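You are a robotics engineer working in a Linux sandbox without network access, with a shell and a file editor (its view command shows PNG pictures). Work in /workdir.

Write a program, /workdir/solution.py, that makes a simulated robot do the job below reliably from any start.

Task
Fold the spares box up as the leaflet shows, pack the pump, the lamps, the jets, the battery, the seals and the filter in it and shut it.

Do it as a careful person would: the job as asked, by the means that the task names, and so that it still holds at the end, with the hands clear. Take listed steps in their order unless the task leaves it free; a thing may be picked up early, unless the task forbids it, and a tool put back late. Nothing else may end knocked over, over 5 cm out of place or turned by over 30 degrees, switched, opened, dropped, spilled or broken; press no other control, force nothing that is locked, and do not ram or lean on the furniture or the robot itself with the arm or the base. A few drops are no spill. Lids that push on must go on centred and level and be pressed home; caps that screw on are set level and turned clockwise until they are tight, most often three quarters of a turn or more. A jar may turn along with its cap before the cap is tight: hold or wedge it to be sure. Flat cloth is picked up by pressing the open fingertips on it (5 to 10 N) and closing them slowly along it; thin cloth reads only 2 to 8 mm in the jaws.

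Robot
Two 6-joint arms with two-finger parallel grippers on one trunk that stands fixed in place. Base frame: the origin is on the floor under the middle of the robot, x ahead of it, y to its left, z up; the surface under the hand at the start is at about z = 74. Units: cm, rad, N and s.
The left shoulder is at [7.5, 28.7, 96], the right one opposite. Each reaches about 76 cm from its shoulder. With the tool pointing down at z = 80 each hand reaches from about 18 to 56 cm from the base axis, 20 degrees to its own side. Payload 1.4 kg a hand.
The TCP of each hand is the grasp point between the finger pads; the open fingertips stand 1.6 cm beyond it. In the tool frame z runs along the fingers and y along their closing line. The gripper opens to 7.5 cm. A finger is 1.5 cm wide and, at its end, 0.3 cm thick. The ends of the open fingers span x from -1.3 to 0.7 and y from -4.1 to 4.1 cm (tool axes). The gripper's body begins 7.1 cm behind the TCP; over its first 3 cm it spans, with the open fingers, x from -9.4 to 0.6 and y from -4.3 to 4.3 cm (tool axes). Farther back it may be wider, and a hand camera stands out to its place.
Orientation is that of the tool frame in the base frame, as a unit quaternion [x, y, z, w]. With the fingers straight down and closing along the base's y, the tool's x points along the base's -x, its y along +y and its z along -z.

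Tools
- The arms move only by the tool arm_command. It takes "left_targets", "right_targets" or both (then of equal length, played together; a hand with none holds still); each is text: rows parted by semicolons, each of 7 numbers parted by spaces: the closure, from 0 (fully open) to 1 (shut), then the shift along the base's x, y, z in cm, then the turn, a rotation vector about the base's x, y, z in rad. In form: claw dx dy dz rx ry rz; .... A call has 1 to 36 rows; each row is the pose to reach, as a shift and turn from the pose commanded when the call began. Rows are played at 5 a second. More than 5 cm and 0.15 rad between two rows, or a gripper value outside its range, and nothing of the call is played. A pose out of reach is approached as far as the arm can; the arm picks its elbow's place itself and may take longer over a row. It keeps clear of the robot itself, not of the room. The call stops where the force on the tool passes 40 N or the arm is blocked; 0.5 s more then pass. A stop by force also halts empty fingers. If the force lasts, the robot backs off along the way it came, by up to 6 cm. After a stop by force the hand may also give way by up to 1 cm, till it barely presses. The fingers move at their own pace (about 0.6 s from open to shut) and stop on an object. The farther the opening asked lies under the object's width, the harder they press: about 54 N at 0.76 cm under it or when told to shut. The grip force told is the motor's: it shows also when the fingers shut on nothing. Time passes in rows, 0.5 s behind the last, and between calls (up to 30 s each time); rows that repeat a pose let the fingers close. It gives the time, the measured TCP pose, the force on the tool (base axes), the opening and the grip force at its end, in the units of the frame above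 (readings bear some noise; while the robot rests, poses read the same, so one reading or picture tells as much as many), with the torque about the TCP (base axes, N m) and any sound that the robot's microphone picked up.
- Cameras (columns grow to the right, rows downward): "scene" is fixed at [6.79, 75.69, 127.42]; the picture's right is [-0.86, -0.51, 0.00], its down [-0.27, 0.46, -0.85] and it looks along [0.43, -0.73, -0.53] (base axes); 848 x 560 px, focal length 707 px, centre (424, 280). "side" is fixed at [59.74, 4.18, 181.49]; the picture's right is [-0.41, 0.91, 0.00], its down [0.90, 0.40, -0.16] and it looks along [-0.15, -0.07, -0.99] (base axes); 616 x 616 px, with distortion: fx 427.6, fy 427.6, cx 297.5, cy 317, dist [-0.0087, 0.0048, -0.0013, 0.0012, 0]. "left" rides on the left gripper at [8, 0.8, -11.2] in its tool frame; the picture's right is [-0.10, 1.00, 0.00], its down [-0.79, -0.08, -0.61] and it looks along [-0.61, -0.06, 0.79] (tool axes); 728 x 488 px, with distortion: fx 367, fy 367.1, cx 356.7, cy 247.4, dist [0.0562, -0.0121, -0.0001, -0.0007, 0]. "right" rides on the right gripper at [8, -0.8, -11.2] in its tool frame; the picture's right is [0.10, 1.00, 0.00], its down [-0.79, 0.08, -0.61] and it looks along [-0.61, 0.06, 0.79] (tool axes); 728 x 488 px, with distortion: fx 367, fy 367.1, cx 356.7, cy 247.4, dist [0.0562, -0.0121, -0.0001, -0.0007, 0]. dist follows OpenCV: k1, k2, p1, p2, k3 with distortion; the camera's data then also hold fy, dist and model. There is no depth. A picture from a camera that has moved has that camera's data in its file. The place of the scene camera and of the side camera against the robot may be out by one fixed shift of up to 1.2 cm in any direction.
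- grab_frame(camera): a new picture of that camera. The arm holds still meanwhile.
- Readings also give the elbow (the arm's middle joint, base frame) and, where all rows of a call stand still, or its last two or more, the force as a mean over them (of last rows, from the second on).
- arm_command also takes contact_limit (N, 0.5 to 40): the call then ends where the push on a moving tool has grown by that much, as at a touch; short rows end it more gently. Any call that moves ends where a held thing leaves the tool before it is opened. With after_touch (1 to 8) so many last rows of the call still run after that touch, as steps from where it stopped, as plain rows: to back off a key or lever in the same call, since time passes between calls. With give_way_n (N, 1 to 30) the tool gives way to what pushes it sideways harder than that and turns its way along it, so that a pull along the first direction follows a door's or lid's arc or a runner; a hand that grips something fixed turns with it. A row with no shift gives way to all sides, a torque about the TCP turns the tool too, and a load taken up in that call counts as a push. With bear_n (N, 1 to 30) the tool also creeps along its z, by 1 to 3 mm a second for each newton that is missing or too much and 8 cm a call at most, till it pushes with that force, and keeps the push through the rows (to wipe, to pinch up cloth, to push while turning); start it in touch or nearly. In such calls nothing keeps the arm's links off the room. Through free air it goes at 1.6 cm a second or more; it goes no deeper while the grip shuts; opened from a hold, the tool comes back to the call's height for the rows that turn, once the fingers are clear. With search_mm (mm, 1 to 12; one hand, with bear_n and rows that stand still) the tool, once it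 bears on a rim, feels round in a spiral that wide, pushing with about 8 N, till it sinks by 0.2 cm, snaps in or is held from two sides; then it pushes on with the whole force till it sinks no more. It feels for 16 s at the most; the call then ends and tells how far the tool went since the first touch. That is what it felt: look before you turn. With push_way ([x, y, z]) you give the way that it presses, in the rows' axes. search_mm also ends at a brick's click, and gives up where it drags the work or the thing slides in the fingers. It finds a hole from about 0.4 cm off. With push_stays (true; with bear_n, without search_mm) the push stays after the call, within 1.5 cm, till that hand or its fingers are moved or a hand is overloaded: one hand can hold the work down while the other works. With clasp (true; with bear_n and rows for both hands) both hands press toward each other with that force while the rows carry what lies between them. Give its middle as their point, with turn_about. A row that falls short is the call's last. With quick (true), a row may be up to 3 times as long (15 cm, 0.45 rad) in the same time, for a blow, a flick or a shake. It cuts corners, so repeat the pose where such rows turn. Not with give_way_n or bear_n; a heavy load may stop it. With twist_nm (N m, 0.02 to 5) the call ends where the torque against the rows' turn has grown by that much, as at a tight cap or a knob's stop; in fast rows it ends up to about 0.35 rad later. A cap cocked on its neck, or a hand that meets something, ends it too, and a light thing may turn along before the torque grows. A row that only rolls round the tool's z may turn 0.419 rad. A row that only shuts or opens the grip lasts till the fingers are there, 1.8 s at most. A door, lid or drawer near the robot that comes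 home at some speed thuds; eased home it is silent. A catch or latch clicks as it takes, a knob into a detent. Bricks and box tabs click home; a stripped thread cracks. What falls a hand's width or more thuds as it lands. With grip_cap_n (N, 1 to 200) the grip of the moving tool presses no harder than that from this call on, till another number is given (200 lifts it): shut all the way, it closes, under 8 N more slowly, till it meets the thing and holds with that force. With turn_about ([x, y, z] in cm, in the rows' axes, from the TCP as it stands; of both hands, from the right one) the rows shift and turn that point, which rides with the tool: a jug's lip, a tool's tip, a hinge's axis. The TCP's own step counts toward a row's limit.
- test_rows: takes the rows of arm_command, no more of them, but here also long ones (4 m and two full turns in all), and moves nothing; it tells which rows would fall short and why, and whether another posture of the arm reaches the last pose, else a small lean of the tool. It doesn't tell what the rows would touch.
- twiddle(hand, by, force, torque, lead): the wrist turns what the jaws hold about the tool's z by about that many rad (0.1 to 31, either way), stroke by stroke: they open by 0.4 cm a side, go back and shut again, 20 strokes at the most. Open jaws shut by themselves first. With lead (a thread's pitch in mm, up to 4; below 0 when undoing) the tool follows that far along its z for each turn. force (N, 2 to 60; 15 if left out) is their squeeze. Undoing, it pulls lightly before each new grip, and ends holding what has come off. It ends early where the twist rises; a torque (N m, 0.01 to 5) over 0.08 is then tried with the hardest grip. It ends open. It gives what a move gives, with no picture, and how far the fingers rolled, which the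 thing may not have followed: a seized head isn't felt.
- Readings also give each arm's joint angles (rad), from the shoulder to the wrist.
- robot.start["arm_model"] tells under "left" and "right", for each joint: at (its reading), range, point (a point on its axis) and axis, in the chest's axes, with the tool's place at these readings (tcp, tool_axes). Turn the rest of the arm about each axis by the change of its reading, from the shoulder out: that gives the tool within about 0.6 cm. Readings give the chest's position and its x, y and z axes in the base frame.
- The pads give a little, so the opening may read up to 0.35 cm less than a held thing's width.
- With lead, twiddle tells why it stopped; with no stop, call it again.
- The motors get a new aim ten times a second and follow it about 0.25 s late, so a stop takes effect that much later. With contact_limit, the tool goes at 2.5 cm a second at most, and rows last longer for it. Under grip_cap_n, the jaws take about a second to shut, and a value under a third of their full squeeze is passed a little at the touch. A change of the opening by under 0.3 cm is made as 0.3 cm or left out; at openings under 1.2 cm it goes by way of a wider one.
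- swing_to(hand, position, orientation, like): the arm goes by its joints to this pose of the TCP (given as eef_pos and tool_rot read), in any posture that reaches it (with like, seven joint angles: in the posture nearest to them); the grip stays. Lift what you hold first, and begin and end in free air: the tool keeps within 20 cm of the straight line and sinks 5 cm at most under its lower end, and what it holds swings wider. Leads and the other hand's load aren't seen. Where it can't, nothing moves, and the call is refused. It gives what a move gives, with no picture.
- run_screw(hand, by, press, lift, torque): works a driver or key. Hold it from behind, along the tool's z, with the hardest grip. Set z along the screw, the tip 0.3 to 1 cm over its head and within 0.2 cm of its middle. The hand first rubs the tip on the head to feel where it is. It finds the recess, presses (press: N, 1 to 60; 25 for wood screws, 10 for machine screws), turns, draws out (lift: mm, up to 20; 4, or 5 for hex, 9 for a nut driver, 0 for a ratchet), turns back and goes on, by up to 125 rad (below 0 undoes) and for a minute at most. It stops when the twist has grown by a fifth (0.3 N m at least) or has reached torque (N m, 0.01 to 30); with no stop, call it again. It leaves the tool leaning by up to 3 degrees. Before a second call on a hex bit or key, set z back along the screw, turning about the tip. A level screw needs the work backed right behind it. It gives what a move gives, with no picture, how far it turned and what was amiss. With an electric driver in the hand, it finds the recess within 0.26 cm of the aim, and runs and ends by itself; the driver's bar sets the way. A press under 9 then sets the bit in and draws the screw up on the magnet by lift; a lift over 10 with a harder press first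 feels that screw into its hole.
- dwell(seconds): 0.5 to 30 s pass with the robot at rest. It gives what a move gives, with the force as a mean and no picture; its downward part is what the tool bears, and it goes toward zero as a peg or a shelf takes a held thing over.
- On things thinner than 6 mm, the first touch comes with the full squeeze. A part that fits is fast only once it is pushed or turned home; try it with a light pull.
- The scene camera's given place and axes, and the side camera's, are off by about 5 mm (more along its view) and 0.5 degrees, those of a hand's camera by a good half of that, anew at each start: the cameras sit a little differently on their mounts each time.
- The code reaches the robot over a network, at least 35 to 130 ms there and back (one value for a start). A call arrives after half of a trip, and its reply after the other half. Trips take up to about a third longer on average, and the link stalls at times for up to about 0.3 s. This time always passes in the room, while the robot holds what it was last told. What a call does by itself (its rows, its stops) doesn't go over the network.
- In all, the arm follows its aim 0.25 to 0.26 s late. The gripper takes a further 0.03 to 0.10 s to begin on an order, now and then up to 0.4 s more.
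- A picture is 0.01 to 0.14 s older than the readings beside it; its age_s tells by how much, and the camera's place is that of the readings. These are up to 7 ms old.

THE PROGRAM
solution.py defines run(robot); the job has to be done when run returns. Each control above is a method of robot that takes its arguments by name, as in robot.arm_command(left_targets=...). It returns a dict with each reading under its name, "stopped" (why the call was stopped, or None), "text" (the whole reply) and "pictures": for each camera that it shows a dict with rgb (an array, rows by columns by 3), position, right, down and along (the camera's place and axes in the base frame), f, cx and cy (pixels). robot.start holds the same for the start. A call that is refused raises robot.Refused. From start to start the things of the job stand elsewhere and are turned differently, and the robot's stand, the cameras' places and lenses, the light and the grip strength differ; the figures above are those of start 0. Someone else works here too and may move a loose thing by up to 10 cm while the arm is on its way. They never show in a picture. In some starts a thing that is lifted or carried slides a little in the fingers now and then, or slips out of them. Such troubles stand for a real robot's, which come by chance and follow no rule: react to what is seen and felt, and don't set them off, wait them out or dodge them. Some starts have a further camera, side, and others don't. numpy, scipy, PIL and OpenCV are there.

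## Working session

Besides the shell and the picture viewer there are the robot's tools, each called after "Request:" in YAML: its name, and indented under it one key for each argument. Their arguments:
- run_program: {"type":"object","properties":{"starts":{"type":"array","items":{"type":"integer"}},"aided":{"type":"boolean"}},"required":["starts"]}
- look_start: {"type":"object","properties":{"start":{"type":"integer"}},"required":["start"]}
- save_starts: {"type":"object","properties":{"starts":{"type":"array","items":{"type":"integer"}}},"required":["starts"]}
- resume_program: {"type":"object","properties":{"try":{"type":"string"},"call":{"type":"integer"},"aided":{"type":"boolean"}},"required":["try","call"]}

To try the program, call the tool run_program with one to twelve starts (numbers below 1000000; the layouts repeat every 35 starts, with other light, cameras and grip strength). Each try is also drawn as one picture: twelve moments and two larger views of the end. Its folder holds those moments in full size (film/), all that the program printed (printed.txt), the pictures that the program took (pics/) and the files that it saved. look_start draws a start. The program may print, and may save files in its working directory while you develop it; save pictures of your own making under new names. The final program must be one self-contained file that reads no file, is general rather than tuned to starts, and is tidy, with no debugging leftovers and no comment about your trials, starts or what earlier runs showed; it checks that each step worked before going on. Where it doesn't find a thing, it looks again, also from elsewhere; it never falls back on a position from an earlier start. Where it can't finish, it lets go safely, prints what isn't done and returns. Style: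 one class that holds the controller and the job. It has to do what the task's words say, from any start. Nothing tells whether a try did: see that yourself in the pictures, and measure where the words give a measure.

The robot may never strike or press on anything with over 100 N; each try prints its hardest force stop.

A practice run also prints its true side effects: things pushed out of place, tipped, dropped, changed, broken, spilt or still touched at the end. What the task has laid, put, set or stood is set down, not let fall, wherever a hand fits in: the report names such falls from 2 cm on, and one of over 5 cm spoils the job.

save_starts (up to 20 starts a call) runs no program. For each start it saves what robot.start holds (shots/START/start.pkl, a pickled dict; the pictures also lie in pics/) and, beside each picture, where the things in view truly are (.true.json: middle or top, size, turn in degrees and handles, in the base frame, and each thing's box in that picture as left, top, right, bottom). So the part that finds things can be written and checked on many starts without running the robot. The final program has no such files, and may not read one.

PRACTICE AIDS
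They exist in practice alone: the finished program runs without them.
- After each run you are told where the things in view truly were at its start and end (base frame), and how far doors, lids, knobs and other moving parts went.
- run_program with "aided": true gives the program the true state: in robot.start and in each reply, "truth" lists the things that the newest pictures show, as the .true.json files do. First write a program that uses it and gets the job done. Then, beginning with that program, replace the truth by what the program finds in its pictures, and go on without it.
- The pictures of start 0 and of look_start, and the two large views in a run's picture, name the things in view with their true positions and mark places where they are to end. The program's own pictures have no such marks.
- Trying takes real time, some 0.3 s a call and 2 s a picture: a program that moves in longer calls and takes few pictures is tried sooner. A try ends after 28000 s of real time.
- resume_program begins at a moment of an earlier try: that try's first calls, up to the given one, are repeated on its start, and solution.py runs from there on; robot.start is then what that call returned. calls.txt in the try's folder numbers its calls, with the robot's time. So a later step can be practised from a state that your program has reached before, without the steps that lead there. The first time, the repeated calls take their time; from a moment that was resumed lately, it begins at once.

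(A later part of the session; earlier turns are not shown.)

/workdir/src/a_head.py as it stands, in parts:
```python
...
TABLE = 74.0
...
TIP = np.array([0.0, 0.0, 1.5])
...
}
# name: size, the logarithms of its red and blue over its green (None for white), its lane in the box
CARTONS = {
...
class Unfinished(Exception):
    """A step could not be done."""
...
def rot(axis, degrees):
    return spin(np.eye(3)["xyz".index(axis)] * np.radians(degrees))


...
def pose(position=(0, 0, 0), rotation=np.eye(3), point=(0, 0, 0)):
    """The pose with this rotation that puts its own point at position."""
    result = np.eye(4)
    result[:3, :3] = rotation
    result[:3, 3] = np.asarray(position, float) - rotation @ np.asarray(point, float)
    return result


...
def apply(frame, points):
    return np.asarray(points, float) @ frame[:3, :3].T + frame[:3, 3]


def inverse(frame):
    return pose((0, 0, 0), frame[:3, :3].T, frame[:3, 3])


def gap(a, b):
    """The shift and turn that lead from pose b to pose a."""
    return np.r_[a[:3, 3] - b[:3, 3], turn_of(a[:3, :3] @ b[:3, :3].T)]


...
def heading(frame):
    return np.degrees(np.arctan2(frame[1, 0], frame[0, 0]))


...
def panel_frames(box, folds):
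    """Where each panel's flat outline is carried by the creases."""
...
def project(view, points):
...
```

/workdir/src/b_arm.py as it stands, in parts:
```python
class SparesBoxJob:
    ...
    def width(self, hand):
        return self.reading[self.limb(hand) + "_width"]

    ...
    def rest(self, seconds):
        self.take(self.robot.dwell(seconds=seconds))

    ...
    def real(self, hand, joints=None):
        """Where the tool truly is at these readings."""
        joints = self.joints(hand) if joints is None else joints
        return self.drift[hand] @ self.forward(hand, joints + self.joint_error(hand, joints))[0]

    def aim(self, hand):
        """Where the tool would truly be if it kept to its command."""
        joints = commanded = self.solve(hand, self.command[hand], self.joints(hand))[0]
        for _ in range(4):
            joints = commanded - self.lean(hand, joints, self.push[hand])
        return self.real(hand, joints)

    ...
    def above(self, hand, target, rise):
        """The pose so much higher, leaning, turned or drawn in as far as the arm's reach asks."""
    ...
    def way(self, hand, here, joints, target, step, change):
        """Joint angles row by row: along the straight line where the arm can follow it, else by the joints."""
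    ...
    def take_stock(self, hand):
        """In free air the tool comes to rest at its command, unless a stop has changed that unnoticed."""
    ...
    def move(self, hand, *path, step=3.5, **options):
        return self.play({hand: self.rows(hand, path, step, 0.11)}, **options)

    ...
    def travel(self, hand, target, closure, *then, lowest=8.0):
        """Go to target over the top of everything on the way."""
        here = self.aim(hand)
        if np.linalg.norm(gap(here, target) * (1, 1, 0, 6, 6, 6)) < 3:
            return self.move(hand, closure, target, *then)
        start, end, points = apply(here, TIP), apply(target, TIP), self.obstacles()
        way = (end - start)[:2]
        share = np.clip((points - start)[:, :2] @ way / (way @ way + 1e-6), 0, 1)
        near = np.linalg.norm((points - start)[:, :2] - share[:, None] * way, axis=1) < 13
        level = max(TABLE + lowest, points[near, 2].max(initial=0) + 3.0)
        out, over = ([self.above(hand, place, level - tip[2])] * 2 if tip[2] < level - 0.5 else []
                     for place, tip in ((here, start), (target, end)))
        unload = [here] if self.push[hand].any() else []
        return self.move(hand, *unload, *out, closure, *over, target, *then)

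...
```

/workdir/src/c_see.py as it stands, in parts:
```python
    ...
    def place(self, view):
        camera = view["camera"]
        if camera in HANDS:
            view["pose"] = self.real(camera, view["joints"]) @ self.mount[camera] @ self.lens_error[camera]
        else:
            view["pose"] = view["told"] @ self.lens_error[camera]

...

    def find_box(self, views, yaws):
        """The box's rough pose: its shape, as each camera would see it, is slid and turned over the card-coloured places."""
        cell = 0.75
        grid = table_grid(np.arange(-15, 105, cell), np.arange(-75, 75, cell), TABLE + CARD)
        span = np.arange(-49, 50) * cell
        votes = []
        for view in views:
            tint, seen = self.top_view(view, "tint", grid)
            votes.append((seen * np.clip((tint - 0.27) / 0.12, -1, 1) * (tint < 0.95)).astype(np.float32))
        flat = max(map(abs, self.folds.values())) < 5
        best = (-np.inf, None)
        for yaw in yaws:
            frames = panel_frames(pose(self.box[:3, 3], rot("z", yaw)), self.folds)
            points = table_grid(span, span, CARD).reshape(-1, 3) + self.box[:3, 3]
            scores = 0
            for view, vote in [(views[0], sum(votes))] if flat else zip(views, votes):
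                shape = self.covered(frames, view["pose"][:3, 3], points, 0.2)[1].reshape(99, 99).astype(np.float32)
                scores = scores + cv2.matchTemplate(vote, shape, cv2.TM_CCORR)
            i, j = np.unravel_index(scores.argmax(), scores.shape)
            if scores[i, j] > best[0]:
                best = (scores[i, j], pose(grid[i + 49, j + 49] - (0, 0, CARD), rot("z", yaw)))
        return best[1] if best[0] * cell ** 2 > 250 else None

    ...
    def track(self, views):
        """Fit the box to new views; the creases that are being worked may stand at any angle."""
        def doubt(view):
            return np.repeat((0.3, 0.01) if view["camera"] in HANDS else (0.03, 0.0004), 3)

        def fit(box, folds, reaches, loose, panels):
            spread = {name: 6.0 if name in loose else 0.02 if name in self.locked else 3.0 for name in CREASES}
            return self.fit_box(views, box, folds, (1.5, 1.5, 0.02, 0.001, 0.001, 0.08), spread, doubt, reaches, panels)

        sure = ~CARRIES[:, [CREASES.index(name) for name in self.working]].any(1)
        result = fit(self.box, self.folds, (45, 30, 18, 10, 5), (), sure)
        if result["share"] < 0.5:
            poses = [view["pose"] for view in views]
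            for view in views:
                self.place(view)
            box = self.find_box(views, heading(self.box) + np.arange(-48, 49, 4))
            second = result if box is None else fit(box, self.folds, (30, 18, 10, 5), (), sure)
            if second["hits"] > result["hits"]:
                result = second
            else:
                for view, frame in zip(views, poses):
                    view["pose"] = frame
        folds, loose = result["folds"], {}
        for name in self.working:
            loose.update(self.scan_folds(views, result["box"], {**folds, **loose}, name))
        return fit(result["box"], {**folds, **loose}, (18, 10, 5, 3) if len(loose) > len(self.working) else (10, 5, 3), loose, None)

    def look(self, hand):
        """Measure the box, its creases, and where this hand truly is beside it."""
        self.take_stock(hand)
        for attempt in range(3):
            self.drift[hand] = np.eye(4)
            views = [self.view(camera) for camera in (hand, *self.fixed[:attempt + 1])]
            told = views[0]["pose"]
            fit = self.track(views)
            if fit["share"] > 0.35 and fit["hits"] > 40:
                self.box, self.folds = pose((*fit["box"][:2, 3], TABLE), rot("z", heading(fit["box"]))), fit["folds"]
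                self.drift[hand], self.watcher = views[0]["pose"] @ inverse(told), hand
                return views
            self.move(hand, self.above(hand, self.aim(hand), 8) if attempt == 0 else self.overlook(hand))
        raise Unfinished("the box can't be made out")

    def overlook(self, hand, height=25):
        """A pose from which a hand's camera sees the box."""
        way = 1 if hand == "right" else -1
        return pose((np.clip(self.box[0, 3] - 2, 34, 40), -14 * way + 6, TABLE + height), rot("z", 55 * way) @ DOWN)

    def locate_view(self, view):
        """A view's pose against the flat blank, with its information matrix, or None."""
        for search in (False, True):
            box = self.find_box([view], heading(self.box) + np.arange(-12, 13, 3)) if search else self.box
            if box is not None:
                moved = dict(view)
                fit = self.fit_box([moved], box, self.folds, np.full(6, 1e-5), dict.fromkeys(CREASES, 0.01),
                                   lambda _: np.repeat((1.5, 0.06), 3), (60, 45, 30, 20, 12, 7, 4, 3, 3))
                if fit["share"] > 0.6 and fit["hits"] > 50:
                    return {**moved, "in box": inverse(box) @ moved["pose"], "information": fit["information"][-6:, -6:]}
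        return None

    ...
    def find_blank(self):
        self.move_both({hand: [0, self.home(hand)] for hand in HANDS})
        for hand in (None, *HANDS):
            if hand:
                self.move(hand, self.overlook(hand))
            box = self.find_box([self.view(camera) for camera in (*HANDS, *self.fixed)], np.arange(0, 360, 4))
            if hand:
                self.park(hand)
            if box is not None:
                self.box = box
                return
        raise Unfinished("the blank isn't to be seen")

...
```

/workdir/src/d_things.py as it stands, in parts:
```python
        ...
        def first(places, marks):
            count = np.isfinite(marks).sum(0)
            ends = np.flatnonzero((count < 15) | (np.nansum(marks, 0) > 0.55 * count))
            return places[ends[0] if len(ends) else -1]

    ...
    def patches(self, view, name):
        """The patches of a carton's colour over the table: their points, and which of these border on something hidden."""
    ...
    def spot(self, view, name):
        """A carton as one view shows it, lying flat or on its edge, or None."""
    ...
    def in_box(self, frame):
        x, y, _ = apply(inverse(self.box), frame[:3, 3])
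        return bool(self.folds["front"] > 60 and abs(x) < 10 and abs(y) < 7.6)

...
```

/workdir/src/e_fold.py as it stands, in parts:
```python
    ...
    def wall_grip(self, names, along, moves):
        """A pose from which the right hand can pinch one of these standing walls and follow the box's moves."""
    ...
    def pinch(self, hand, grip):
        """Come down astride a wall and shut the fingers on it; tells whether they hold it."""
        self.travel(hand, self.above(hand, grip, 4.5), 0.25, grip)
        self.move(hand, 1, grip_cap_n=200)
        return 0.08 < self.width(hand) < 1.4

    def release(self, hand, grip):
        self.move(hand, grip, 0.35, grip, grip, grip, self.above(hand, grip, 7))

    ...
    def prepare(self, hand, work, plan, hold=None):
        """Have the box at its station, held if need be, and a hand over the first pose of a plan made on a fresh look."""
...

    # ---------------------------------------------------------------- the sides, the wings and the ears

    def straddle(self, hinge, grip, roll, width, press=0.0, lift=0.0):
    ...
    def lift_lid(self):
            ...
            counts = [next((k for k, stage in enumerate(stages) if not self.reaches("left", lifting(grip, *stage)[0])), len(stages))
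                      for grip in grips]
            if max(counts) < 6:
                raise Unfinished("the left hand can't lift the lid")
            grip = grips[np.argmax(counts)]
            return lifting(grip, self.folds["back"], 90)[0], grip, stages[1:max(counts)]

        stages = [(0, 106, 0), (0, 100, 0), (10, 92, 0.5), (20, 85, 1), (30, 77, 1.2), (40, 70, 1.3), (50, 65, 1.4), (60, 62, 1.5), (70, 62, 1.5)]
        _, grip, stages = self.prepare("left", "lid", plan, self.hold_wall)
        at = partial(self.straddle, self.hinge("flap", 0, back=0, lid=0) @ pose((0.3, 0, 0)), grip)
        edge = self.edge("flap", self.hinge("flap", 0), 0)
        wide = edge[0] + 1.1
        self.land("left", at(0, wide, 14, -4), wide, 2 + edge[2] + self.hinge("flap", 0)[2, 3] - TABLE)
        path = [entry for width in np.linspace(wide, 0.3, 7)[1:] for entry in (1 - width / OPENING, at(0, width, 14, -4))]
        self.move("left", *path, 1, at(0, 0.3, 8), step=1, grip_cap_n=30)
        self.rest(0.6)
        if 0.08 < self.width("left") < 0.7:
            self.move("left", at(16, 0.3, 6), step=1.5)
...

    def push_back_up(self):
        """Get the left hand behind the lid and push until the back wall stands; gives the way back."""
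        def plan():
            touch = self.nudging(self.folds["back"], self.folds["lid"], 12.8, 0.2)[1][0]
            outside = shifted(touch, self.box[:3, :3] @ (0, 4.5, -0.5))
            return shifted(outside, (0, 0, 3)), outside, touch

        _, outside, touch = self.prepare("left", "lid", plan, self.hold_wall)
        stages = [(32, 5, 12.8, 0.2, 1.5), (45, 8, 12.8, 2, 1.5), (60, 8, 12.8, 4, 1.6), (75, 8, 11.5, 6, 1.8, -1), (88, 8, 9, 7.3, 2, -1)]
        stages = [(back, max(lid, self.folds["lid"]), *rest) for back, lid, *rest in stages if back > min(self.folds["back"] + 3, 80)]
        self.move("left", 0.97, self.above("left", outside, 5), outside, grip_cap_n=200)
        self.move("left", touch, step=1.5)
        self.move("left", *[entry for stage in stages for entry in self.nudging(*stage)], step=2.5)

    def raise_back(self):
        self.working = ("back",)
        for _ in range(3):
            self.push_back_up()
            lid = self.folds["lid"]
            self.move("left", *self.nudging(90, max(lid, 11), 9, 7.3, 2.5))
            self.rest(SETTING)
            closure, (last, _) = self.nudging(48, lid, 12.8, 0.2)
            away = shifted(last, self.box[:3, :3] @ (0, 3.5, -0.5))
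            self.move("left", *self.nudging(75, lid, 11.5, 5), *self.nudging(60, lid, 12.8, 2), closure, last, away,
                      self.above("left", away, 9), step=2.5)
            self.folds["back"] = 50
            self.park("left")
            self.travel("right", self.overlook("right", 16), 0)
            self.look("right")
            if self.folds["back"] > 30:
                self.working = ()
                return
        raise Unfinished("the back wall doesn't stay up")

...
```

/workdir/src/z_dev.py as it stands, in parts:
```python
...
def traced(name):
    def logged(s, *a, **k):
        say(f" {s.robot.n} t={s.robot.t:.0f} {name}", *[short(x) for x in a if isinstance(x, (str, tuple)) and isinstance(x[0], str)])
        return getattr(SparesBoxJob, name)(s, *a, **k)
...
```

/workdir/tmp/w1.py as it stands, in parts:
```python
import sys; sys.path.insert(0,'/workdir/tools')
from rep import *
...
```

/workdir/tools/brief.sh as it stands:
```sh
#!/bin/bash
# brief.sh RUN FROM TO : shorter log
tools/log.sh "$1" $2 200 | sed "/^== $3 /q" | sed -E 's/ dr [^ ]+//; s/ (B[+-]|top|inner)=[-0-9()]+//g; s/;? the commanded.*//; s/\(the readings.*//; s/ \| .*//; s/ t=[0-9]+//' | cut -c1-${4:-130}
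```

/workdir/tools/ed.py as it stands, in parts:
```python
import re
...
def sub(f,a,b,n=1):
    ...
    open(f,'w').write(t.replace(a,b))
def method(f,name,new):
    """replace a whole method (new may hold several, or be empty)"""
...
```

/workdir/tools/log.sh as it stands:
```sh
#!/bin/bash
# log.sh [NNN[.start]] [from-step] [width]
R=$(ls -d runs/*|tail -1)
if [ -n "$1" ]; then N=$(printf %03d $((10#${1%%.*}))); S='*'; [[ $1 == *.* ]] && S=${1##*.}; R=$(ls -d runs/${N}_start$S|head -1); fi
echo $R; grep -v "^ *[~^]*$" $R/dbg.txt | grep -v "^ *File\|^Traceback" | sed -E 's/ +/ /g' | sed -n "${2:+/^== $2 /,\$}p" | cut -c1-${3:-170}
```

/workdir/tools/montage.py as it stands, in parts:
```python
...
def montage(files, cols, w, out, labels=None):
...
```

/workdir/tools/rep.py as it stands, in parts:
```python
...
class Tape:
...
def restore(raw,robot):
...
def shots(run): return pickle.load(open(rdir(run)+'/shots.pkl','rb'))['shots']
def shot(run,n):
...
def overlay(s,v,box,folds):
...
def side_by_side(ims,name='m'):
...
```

```bash
cd /workdir && cat > tmp/e1.py <<'EOF'
import sys; sys.path.insert(0,'/workdir/tools')
from ed import *
sub(C,'''    def find_box(self, views, yaws):''','''    def find_box(self, views, yaws, folds):''')
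sub(C,'''flat = max(map(abs, self.folds.values())) < 5''','''flat = max(map(abs, folds.values())) < 5''')
sub(C,'''frames = panel_frames(pose(self.box[:3, 3], rot("z", yaw)), self.folds)''','''frames = panel_frames(pose(self.box[:3, 3], rot("z", yaw)), folds)''')
sub(C,'''np.arange(-12, 13, 3)) if search''','''np.arange(-12, 13, 3), self.folds) if search''')
sub(C,'''np.arange(0, 360, 4))''','''np.arange(0, 360, 4), self.folds)''')
sub(C,'''        if result["share"] < 0.5:
            poses = [view["pose"] for view in views]
            for view in views:
                self.place(view)
            box = self.find_box(views, heading(self.box) + np.arange(-48, 49, 4))
            second = result if box is None else fit(box, self.folds, (30, 18, 10, 5), (), sure)
            if second["hits"] > result["hits"]:
                result = second
            else:
                for view, frame in zip(views, poses):
                    view["pose"] = frame
''','''        poses = [view["pose"] for view in views]
        for guess in [{}] + [guess for name in self.working for guess in GUESSES.get(name, ())]:
            if result["share"] < 0.55:
                for view in views:
                    self.place(view)
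                box = self.find_box(views, heading(self.box) + np.arange(-48, 49, 4), {**self.folds, **guess})
                second = result if box is None else fit(box, {**self.folds, **guess}, (30, 18, 10, 5), (), sure)
                if second["hits"] > result["hits"]:
                    result, poses = second, [view["pose"] for view in views]
        for view, frame in zip(views, poses):
            view["pose"] = frame
''')
sub(H,'''# name: size, the logarithms''','''# the shapes in which a box is sought that has moved while one of these creases was worked
GUESSES = {
    "front": [{"front": 10, "top": 0, "inner": 0}, {"front": 88, "top": 88, "inner": 88}],
    "back": [{"back": 0, "lid": 0}, {"back": 45, "lid": 22}, {"back": 88, "lid": 88}],
}
# name: size, the logarithms''')
method(C,'look','''    def look(self, hand):
        """Measure the box, its creases, and where this hand truly is beside it."""
        self.take_stock(hand)
        for attempt, needed in enumerate((0.5, 0.48, 0.45, 0.35)):
            self.drift[hand] = np.eye(4)
            views = [self.view(camera) for camera in (hand, *self.fixed[:attempt + 1])]
            told = views[0]["pose"]
            fit = self.track(views)
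            if fit["share"] > needed and fit["first share"] > needed - 0.15 and fit["hits"] > 40:
                self.box, self.folds = pose((*fit["box"][:2, 3], TABLE), rot("z", heading(fit["box"]))), fit["folds"]
                self.drift[hand], self.watcher = views[0]["pose"] @ inverse(told), hand
                return views
            if attempt == 1:
                self.move(hand, self.above(hand, self.aim(hand), 8))
            elif attempt == 2:
                self.move(hand, self.overlook(hand))
            self.rest(1)
        raise Unfinished("the box can't be made out")
''')
sub(B,'''        here = self.aim(hand)
        if np.linalg.norm(gap(here, target) * (1, 1, 0, 6, 6, 6)) < 3:''','''        if self.closure[hand] == 1 > closure:
            self.release(hand, self.aim(hand))
        here = self.aim(hand)
        if np.linalg.norm(gap(here, target) * (1, 1, 0, 6, 6, 6)) < 3:''')
sub(B,'''"""Go to target over the top of everything on the way."""''','''"""Go to target over the top of everything on the way; fingers that are to open let go first."""''')
sub(E,'''    # ---------------------------------------------------------------- the sides, the wings and the ears
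''','''    def grip_wall(self):
        """Pinch the front wall with the right hand and press it down, so that the box can neither slide nor tip."""
        for _ in range(3):
            if self.closure["right"] == 1 and self.width("right") > 0.5 and self.push["right"].any():
                return
            grip, = self.prepare("right", None, lambda: (self.wall_grip(["front"], 0, [np.eye(4)]),))
            if self.pinch("right", grip):
                self.move("right", (self.real("right"), (0, 0, -12)), step=1.5)
        raise Unfinished("the box can't be held")

    # ---------------------------------------------------------------- the sides, the wings and the ears
''')
sub(E,'''self.prepare("left", "lid", plan, self.hold_wall)
        at = partial''','''self.prepare("left", "lid", plan, self.grip_wall)
        at = partial''')
sub(E,'''    def push_back_up(self):
        """Get the left hand behind the lid and push until the back wall stands; gives the way back."""''','''    def push_back_up(self, hold):
        """Get the left hand behind the lid and push until the back wall stands."""''')
sub(E,'''_, outside, touch = self.prepare("left", "lid", plan, self.hold_wall)''','''_, outside, touch = self.prepare("left", "lid", plan, hold)''')
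sub(E,'''            self.push_back_up()
            lid =''','''            self.push_back_up(self.grip_wall)
            lid =''')
sub(E,'''        self.push_back_up()
        stages''','''        self.push_back_up(self.hold_wall)
        stages''')
sub(Z,'''for x in a if isinstance(x, (str, tuple)) and isinstance(x[0], str)])''','''for x in a if isinstance(x, (str, tuple)) and isinstance(x[0], str)])''')
EOF
python3 tmp/e1.py; cat > tmp/c1.py <<'EOF'
import sys,time; sys.path.insert(0,'/workdir/tools')
from rep import *
for run,n in (('96.11',518),('96.11',-1),('96.13',569),('96.8',112),('96.8',177),('96.3',744),('96.3',717),('96.3',609),('96.20',485),('96.20',531),('96.11',460),('95',664)):
    if n<0: n=shots(run)[-1]['n']
    s,h=shot(run,n);kind,hand,*unsure=h['call']
    s.drift[hand]=np.eye(4);views=[s.view(c) for c in (hand,'scene')]
    t=time.time(); f=s.track(views)
    print(run,n,unsure,f"{f['first share']:.2f} {f['share']:.2f}",f['hits'],f['box'][:2,3],round(heading(f['box'])),'true',h.get('true box',np.eye(4))[:2,3],{k:(round(f['folds'][k]),h.get('true',{}).get(k)) for k in ('back','lid')},round(time.time()-t,1))
EOF
python3 tmp/c1.py
```

```text
96.11 518 ['back'] 0.08 0.36 87 [40.14 -6.26] -16 true [38.2 -2.4] {'back': (7, None), 'lid': (22, 8.7)} 1.7
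96.11 547 ['back'] 0.74 0.76 263 [38.52 -9.82] -4 true [0. 0.] {'back': (1, None), 'lid': (7, None)} 2.4
96.13 569 ['back'] 0.08 0.32 79 [38.08 -2.67] 4 true [40.9 -4. ] {'back': (24, None), 'lid': (0, None)} 3.8
96.8 112 [('side', 1)] 0.11 0.56 200 [39.97  2.22] -8 true [40.9  2.6] {'back': (1, 0.0), 'lid': (0, None)} 0.5
96.8 177 [('side', 1)] 0.19 0.59 203 [38.86  2.64] -10 true [39.9  2.9] {'back': (2, -0.0), 'lid': (-2, None)} 0.5
96.3 744 [] 0.36 0.60 147 [38.78  0.65] -3 true [38.7  0.8] {'back': (92, 90.5), 'lid': (62, 77.7)} 0.8
96.3 717 [] 0.44 0.57 130 [38.49  0.16] -5 true [38.7  0.8] {'back': (41, 41.0), 'lid': (0, None)} 0.2
96.3 609 [] 0.52 0.58 164 [38.9  -0.35] -4 true [38.7  0.8] {'back': (42, 41.0), 'lid': (-2, None)} 0.9
96.20 485 ['flap'] 0.87 0.55 127 [40.99 -0.09] -4 true [40.5 -0.3] {'back': (1, 0.1), 'lid': (-1, -0.1)} 0.5
96.20 531 [] 0.48 0.57 152 [41.02 -0.44] -4 true [40.4 -0.3] {'back': (42, 40.8), 'lid': (-2, 0.2)} 0.9
96.11 460 [('wing', -1)] 0.61 0.56 175 [41.44  0.34] 20 true [40.6  0.6] {'back': (0, -0.0), 'lid': (-1, 0.0)} 1.2
95 664 [] 0.54 0.72 150 [40.06 -0.45] -3 true [39.4 -0.5] {'back': (88, 90.8), 'lid': (61, 39.9)} 0.1
```

```bash
cd /workdir && cat > tmp/c1.py <<'EOF'
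import sys,time; sys.path.insert(0,'/workdir/tools')
from rep import *
for run,n in (('96.13',569),('96.11',518)):
    s,h=shot(run,n);kind,hand,*unsure=h['call']
    s.drift[hand]=np.eye(4);views=[s.view(c) for c in (hand,'scene')]
    for g in [{}]+GUESSES['back']:
        folds={**s.folds,**g}
        for v in views: s.place(v)
        box=s.find_box(views, heading(s.box) + np.arange(-48, 49, 4), folds)
        print(g, None if box is None else (box[:2,3], round(heading(box))),'true',h['true box'][:2,3],heading(h['true box']))
        if g==GUESSES['back'][0] and n==569: side_by_side([overlay(s,v,box,folds) for v in views])
EOF
python3 tmp/c1.py
```

```text
{} (array([39., -6.]), -11) true [40.9 -4. ] -7.000000000000011
{'back': 0, 'lid': 0} (array([38.25, -2.25]), 1) true [40.9 -4. ] -7.000000000000011
{'back': 45, 'lid': 22} (array([36.  , 15.75]), -7) true [40.9 -4. ] -7.000000000000011
{'back': 88, 'lid': 88} (array([38.25,  0.  ]), 1) true [40.9 -4. ] -7.000000000000011
{} (array([40.5 , -6.75]), -13) true [38.2 -2.4] -5.0
{'back': 0, 'lid': 0} (array([41.25, -8.25]), -17) true [38.2 -2.4] -5.0
{'back': 45, 'lid': 22} (array([39.  , 12.75]), 15) true [38.2 -2.4] -5.0
{'back': 88, 'lid': 88} (array([43.5,  1.5]), -21) true [38.2 -2.4] -5.0
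```

View /workdir/tmp/m.png

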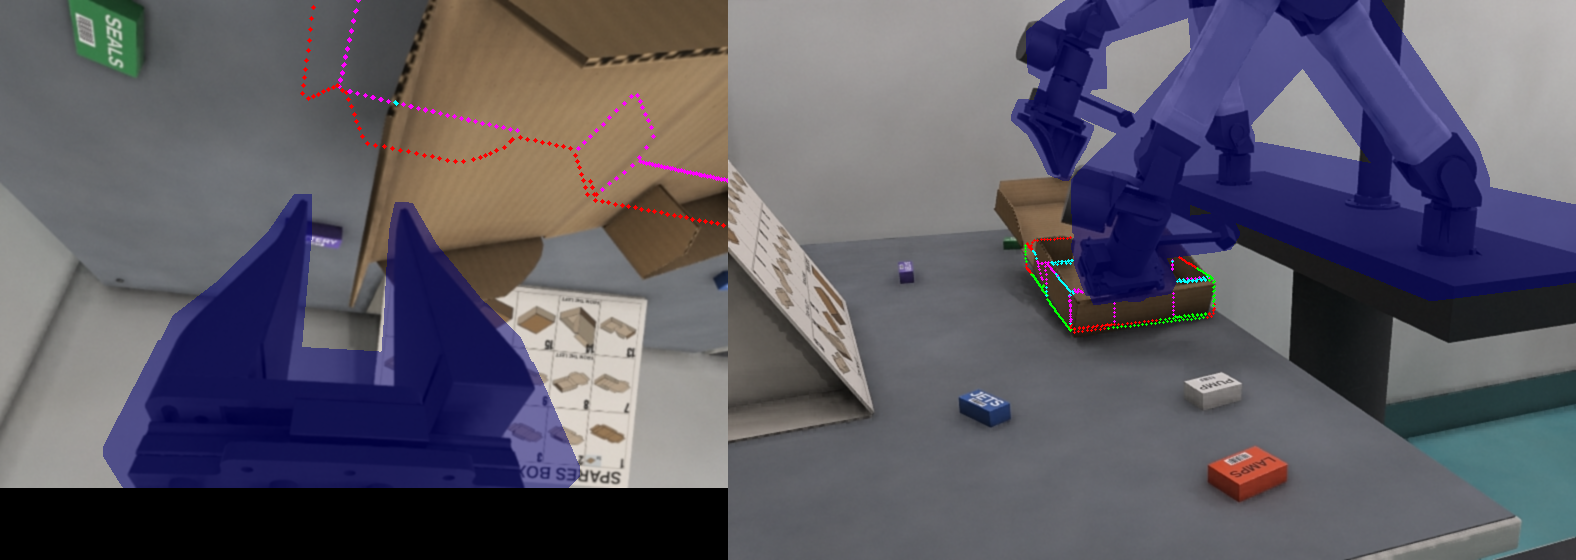

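```bash
cd /workdir && cat > tmp/c1.py <<'EOF'
import sys,time; sys.path.insert(0,'/workdir/tools')
from rep import *
for run in ('96.0','96.3','96.4','96.20','96.22','95','92'):
  for h in shots(run):
    if h['call'][0]!='look': continue
    st=pickle.loads(h['state'])
    if st['folds']['back']!=90 or st['folds']['lid']!=63: continue
    out=[]
    for w in ((),('lid',)):
        s,h=shot(run,h['n']);kind,hand,*unsure=h['call']
        s.working=w; s.locked=getattr(s,'locked',())
        s.drift[hand]=np.eye(4);views=[s.view(c) for c in (hand,'scene')]
        f=s.track(views)
        out.append(f"{f['first share']:.2f} {f['share']:.2f} "+' '.join(f"{f['folds'][k]:.0f}" for k in ('back','lid','flap')))
    print(run,h['n'],out,[h['true'].get(k) for k in ('back','lid','flap')])
EOF
python3 tmp/c1.py; for s in 0 3 4 20 22; do tools/brief.sh 96.$s 19 21 150 | tail -n +2 | cut -c1-170; done
```

```text
96.0 657 ['0.62 0.62 90 64 60', '0.59 0.62 90 64 60'] [90.5, 63.2, 58.5]
96.3 744 ['0.36 0.60 92 62 58', '0.59 0.76 91 78 59'] [90.5, 77.7, 58.3]
96.4 677 ['0.63 0.79 90 64 58', '0.63 0.78 91 65 60'] [90.5, 64.1, 58.6]
96.20 712 ['0.65 0.70 92 62 60', '0.64 0.61 96 57 61'] [90.5, 63.4, 58.1]
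96.22 756 ['0.49 0.76 91 64 61', '0.45 0.75 91 64 62'] [90.5, 64.0, 58.0]
95 664 ['0.54 0.72 88 61 59', '0.85 0.84 88 43 59'] [90.8, 39.9, 58.2]
95 711 ['0.50 0.75 89 62 54', '0.64 0.85 90 41 55'] [90.8, 40.0, 58.5]
95 758 ['0.42 0.71 91 63 54', '0.65 0.82 90 41 56'] [90.8, 40.0, 58.6]
95 805 ['0.55 0.76 88 61 54', '0.80 0.85 89 42 56'] [90.7, 40.0, 58.2]
92 785 ['0.59 0.74 89 66 56', '0.54 0.73 89 66 60'] [90.5, 64.0, 58.7]
== 19 seeing that all is packed call 628 t 1012
 629 look r (39.5,-0.1,-4) sh 0.65/193 err -0.2,0.1,0.3 flap=64(59) 
 631 see pump? lamps(40.2,4.4) m0.04 e(-0.1,0.4,1) jets(46.1,4.2) m0.26 e(0.2,0.6,-8) battery? seals(39.7,-3.4) m0.16 e(-0.0,0.4,1) filter(45.2,-4.0) 
 631 search pump
 636 see pump(34.5,4.7) m0.20 e(-0.4,0.3,3)
 636 search battery
 640 see battery(34.0,-2.7) m0.32 e(-0.1,-0.1,4)
== 20 shutting the lid call 640 t 1018
 640 lower_lid
 640 push_back_up
 641 look r (39.5,-0.2,-4) sh 0.78/242 err -0.2,0.0,0.4 
 648 look l (39.5,-0.1,-3) sh 0.67/211 err -0.2,0.1,0.5 
 657 look r (39.5,-0.3,-4) sh 0.62/155 err -0.2,-0.1,0.2 
 675 look l (39.4,0.0,-4) sh 0.68/324 err -0.3,0.2,0.0 back=91(88) lid=87(95) 
== 21 end call 677 t 1069
== 19 seeing that all is packed call 716 t 1166
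 717 look r (38.5,0.2,-5) sh 0.57/130 err -0.2,-0.6,-0.7 
 719 see pump? lamps(39.3,3.8) m0.05 e(0.2,-0.5,-1) jets(45.0,3.7) m0.31 e(0.4,-0.3,-8) battery? seals(38.8,-3.8) m0.22 e(0.1,-0.4,1) filter(44.4,-4.1
 719 search pump
 724 see pump(33.7,3.8) m0.19 e(0.5,-0.3,0)
 724 search battery
 728 see battery(32.0,-3.7) m0.40 e(-1.4,-1.7,-14)
== 20 shutting the lid call 728 t 1173
 728 lower_lid
 728 push_back_up
 729 look r (38.6,0.1,-5) sh 0.78/189 err -0.1,-0.7,-0.5 
 735 look l (38.9,-0.2,-4) sh 0.65/162 err 0.2,-1.0,0.2 
 744 look r (38.8,0.3,-4) sh 0.51/120 err 0.1,-0.5,0.4 lid=63(78) 
 762 look l (38.9,1.1,-4) sh 0.74/295 err 0.2,0.3,0.2 back=98(88) lid=81(95) 
== 21 end call 764 t 1224
== 19 seeing that all is packed call 652 t 1080
 653 look r (39.5,-0.9,-5) sh 0.63/182 err -0.1,-0.2,0.3 
 655 see pump(34.7,4.0) m0.35 e(0.0,-0.1,0) lamps(40.3,3.2) m0.04 e(0.1,-0.0,0) jets(46.2,3.0) m0.31 e(0.4,0.2,-6) battery? seals(39.5,-4.8) m0.19 e(0
 655 search battery
 660 see battery(33.1,-2.9) m0.31 e(-0.6,0.6,-12)
== 20 shutting the lid call 660 t 1086
 660 lower_lid
 660 push_back_up
 661 look r (39.5,-0.9,-5) sh 0.80/249 err -0.1,-0.2,0.3 
 668 look l (39.5,-1.0,-5) sh 0.66/227 err -0.1,-0.3,0.2 
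 677 look r (39.4,-0.5,-5) sh 0.79/211 err -0.2,0.2,0.2 
 695 look l (39.4,-0.7,-4) sh 0.75/343 err -0.2,-0.1,0.6 back=85(88) lid=93(95) 
== 21 end call 697 t 1138
== 19 seeing that all is packed call 664 t 1074
 665 look r (41.0,-0.4,-4) sh 0.68/162 err 0.5,-0.1,0.2 
 667 see pump? lamps(41.7,3.5) m0.04 e(0.8,0.0,-1) jets(47.4,4.0) m0.25 e(1.0,0.3,-6) battery? seals(41.1,-4.5) m0.19 e(0.7,0.1,2) filter(46.7,-4.5) m
 667 search pump
 672 see pump?
 674 see pump?
 676 see pump?
 678 see pump?
 680 see pump?
 682 see pump?
 685 see pump?
 687 see pump?
 689 see pump?
 691 see pump(35.5,2.5) m0.47 edge e(0.3,-1.9,-12)
 692 search battery
 696 see battery(35.0,-2.3) m0.24 e(0.2,0.9,1)
== 20 shutting the lid call 696 t 1106
 696 lower_lid
 696 push_back_up
 697 look r (41.0,-0.4,-4) sh 0.78/199 err 0.5,-0.1,0.3 
 703 look l (41.0,-0.4,-4) sh 0.65/197 err 0.5,-0.1,0.2 
 712 look r (40.9,-0.0,-3) sh 0.70/160 err 0.5,0.3,0.7 
 730 look l (40.9,0.1,-4) sh 0.76/306 err 0.5,0.5,0.4 back=90(88) lid=89(94) 
== 21 end call 732 t 1154
== 19 seeing that all is packed call 732 t 1170
 733 look r (41.0,-0.8,-5) sh 0.72/200 err -0.0,0.3,0.1 
 735 see pump(37.1,4.6) m0.30 e(0.9,0.7,3) lamps(43.1,3.8) m0.11 e(1.2,1.0,2) jets(49.0,3.2) m0.35 e(1.3,1.1,2) battery? seals(42.2,-4.6) m0.07 e(1.5,
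 735 search battery
 740 see battery(35.0,-3.2) m0.31 e(-0.0,0.9,5)
== 20 shutting the lid call 740 t 1177
 740 lower_lid
 740 push_back_up
 741 look r (41.0,-0.7,-5) sh 0.86/257 err 0.0,0.4,0.3 
 747 look l (41.0,-0.9,-5) sh 0.78/254 err 0.0,0.2,0.1 flap=63(58) 
 756 look r (41.0,-0.5,-5) sh 0.76/195 err -0.0,0.6,-0.1 
 773 look l (40.9,-0.3,-4) sh 0.75/334 err -0.1,0.8,0.6 back=88(88) lid=90(95) W+=82(88) 
== 21 end call 775 t 1225
```

```bash
cd /workdir && cat > tmp/c2.py <<'EOF'
import sys,time; sys.path.insert(0,'/workdir/tools')
from rep import *
ims=[]
for run in ('96.0','96.3','96.4','96.20','96.22'):
  for h in shots(run):
    if h['call'][0]!='note' or 'pump' not in h['call'][2] or len(h['call'][1])>1: continue
    s=restore(h['state'],Tape(run,h['grab']))
    if 'pump' not in s.cartons or not s.in_box(s.cartons['pump']['pose']): continue
    if h['call'][2]!=['pump']: s.robot.k-=1
    try: v=s.view(h['call'][1][0])
    except AssertionError: continue
    c=s.cartons['pump']['pose']; px=project(v,apply(c,[(0,0,2)]))[0]
    if not (0<px[0]<728 and 0<px[1]<488): continue
    P=s.patches(v,'pump'); f=s.spot(v,'pump')
    i,j=np.unravel_index(np.linalg.norm(v['grid']-apply(c,(0,0,1.5)),axis=2).argmin(),v['grid'].shape[:2])
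    w=(slice(i-8,i+8),slice(j-8,j+8))
    print(run,h['n'],len(P),f and round(f['misfit'],2),'lev',np.percentile(v['level'][w],[30,70]),'chroma',np.median(v['chroma'][w].reshape(-1,2),0))
    if not f and len(ims)<6: ims.append(v['rgb'][...,::-1].astype(np.uint8))
sys.path.insert(0,'/workdir/tools'); from montage import montage
montage(ims,3,500,'/workdir/tmp/m.png')
EOF
python3 tmp/c2.py
```

```text
96.0 525 0 None lev [-0.12  0.16] chroma [ 0.05 -0.07]
96.3 617 0 None lev [0.06 0.22] chroma [ 0.05 -0.06]
96.4 556 0 None lev [-0.13  0.1 ] chroma [ 0.05 -0.06]
96.20 539 0 None lev [-0.21  0.2 ] chroma [ 0.05 -0.06]
96.20 680 1 0.54 lev [0.24 0.44] chroma [ 0.05 -0.06]
96.20 682 3 None lev [-0.46 -0.11] chroma [ 0.19 -0.32]
96.20 691 1 0.47 lev [0.2  0.51] chroma [ 0.05 -0.06]
96.22 589 0 None lev [-0.14  0.09] chroma [ 0.04 -0.06]
96.22 602 2 None lev [0.12 0.36] chroma [ 0.05 -0.07]
96.22 604 0 None lev [-0.3  -0.28] chroma [ 0.21 -0.33]
96.22 613 1 0.49 lev [0.32 0.55] chroma [ 0.05 -0.06]
```

View /workdir/tmp/m.png

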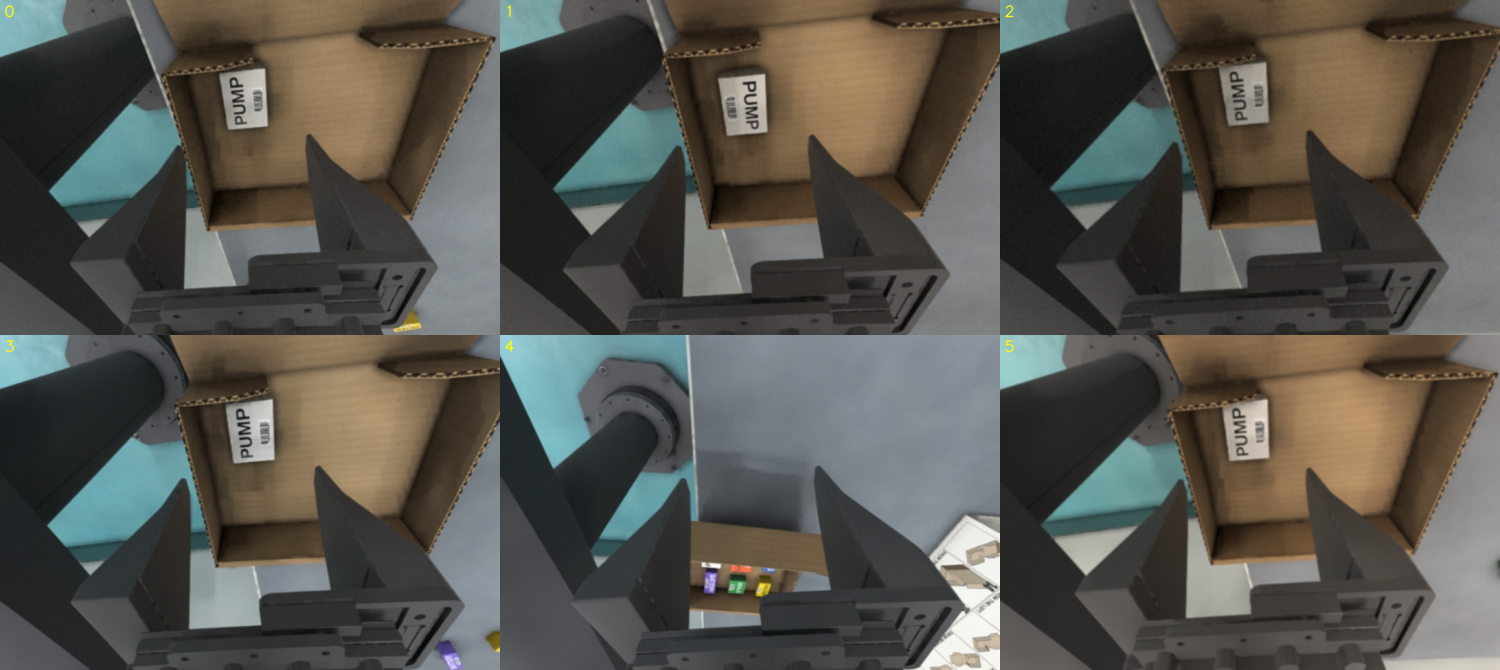

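```bash
cd /workdir && cat > tmp/c3.py <<'EOF'
import sys,time; sys.path.insert(0,'/workdir/tools')
from rep import *
ims=[]
for run,n in (('96.3',744),('96.4',677)):
    s,h=shot(run,n)
    f=s.robot.files[s.robot.k+1]; im=cv2.imread(f); v=s.view('right'); v=s.view('scene')
    p=project(v,apply(s.box,[(0,5,10)]))[0].astype(int)
    ims.append(cv2.resize(im[max(0,p[1]-110):p[1]+90,p[0]-150:p[0]+150],None,fx=2.5,fy=2.5,interpolation=cv2.INTER_CUBIC))
    b=inverse(s.box)
    for y in (-3.65,3.65): print(run,'tip',apply(b@s.real('left'),TIP+(0,y,0)),'aim',apply(b@s.aim('left'),TIP+(0,y,0)))
    print(s.width('left'),s.reading['left_contact_force'],s.push['left'],s.drift['left'][:3,3])
side_by_side(ims)
EOF
python3 tmp/c3.py
```

```text
96.3 tip [0.1  0.11 9.  ] aim [-0.    0.31  9.56]
96.3 tip [0.19 6.65 5.75] aim [-0.    6.88  6.36]
7.29 [1.5, 0.1, 3.3] [ -0.14  -2.16  -6.73 -22.18   1.48   0.  ] [ 2.73  0.4  -1.95]
96.4 tip [-0.04  0.27  9.65] aim [-0.    0.31  9.56]
96.4 tip [-0.01  6.83  6.43] aim [-0.    6.88  6.36]
7.29 [0.8, 1.4, 8.1] [ -0.18  -2.16  -6.73 -22.15   1.87   0.  ] [ 1.19 -1.   -0.02]
```

View /workdir/tmp/m.png

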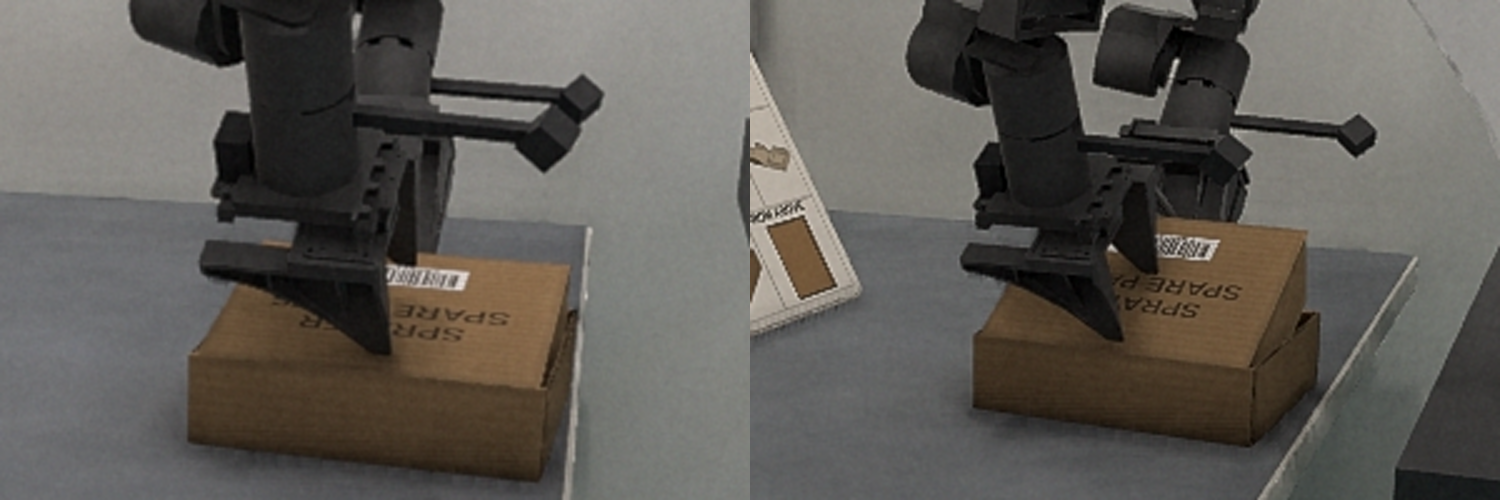

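```bash
cd /workdir && tools/brief.sh 96.4 13 14 150 | tail -n +2;  tools/brief.sh 96.3 13 14 150| tail -n +2; tools/brief.sh 96.0 14 15 150| tail -n +2; tools/brief.sh 96.22 17 18 150| tail -n +2; grep -h -B3 -A3 "stopped" runs/096_start0/dbg.txt runs/096_start11/dbg.txt runs/096_start20/dbg.txt runs/096_start4/dbg.txt | grep stopped | cut -c1-100
```

```text
== 13 packing the pump call 530 t 909
 533 see pump(34.0,42.8) m0.26 e(-0.3,0.6,-0)
 plan pump left lean 0 span 3.6 open 6.6 goal [34.41 3.72] in
 540 see pump(37.5,33.8) m0.24 e(-0.1,0.7,-1)
 542 see pump(37.7,33.5) m0.23 e(0.1,0.4,-0)
 plan pump left lean 0 span 3.6 open 6.6 goal [34.41 3.72] in
 546 look l (39.5,-1.0,-5) sh 0.62/195 err -0.1,-0.3,0.1 
 556 see pump?
 556 search pump
 561 see pump(34.5,3.5) m0.34 e(-0.2,-0.6,4)
== 14 packing the lamps call 561 t 953
== 13 packing the pump call 565 t 942
 568 see pump(73.1,42.8) m0.17 e(2.1,-0.1,-0)
 570 see pump(73.4,42.9) m0.14 e(2.4,-0.0,-0)
 plan pump left lean 51 span 5.6 open 7.5 goal [47.7 35.4] 
 ! stopped 577 travel<carry_carton<move_carton stopped in row 5 (left hand): the held thing left the tool
 582 see pump?
 582 search pump
 587 see pump(69.1,41.0) m0.15 e(0.7,-0.8,-2)
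 589 see pump(70.4,41.4) m0.18 e(2.0,-0.4,-2)
 591 see pump(70.5,41.3) m0.16 e(2.1,-0.5,-2)
 plan pump left lean 46 span 5.0 open 7.5 goal [47.7 35.4] 
 600 see pump(45.1,35.5) m0.41 e(-0.9,-0.6,88)
 602 see pump(46.9,35.6) m0.21 e(0.9,-0.5,0)
 604 see pump(47.0,36.0) m0.24 e(1.0,-0.1,-1)
 plan pump left lean 0 span 3.6 open 6.6 goal [33.44 4.91] in
 609 look l (38.9,-0.4,-4) sh 0.58/164 err 0.2,-1.2,0.2 
 617 see pump?
 617 search pump
 622 see pump(32.6,3.5) m0.24 e(-0.6,-0.5,2)
== 14 packing the lamps call 622 t 1026
== 14 packing the lamps call 530 t 874
 532 see lamps(65.9,22.8) m0.16 e(-0.7,0.3,1)
 plan lamps left lean 30 span 4.0 open 7.0 goal [47.3 33.3] 
 543 see lamps(47.6,33.6) m0.20 e(-0.6,0.1,0)
 545 see lamps(47.6,33.7) m0.03 e(-0.6,0.2,0)
 plan lamps left lean 0 span 4.0 open 7.0 goal [40. 3.69] in
 549 look l (39.5,-0.2,-4) sh 0.73/240 err -0.2,0.0,0.3 
 557 see lamps(40.1,4.1) m0.03 e(-0.2,0.1,1)
== 15 packing the jets call 557 t 916
== 17 packing the seals call 679 t 1102
 681 see seals?
 681 search seals
 686 see seals(66.7,-18.7) m0.13 e(-0.7,2.3,1)
 688 see seals(67.9,-19.9) m0.28 e(0.5,1.1,-1)
 690 see seals(68.2,-20.3) m0.22 e(0.8,0.7,-1)
 plan seals right lean 39 span 4.4 open 7.4 goal [ 42.9 -19.4] 
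 702 see seals(42.5,-19.4) m0.28 e(-0.1,0.5,-2)
 704 see seals(42.9,-19.5) m0.05 e(0.3,0.4,-1)
 plan seals right lean 0 span 3.4 open 6.4 goal [41. -4.92] in
 709 look r (41.0,-0.8,-5) sh 0.89/263 err 0.0,0.3,0.1 
 717 see seals(41.0,-4.8) m0.25 e(0.3,0.4,4)
== 18 packing the filter call 717 t 1148
   ! stopped 182 pry<raise_flap<exp stopped in row 14 (right hand): the force on the tool passed its
   ! stopped 272 lock_front<fold_front<exp stopped in row 1 (right hand): the held thing left the to
   ! stopped 273 lock_front<fold_front<exp stopped in row 1 (right hand): the held thing left the to
   ! stopped 389 land<pry<raise_flap stopped in row 5 (left hand): the force on the tool passed its 
   ! stopped 193 land<pry<raise_flap stopped in row 4 (right hand): the force on the tool passed its
   ! stopped 203 land<pry<raise_flap stopped in row 5 (right hand): the force on the tool passed its
   ! stopped 297 lock_front<fold_front<exp stopped in row 1 (right hand): the held thing left the to
   ! stopped 375 pry<raise_flap<exp stopped in row 18 (left hand): the held thing left the tool; the
   ! stopped 137 pry<raise_flap<exp stopped in row 2 (right hand): the force on the tool passed its 
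   ! stopped 278 lock_front<fold_front<exp stopped in row 1 (right hand): the held thing left the to
   ! stopped 279 lock_front<fold_front<exp stopped in row 1 (right hand): the held thing left the to
   ! stopped 280 lock_front<fold_front<exp stopped in row 1 (right hand): the held thing left the to
   ! stopped 287 lock_front<fold_front<exp stopped in row 1 (right hand): the held thing left the to
   ! stopped 422 pry<raise_flap<exp stopped in row 2 (left hand): the force on the tool passed its l
```

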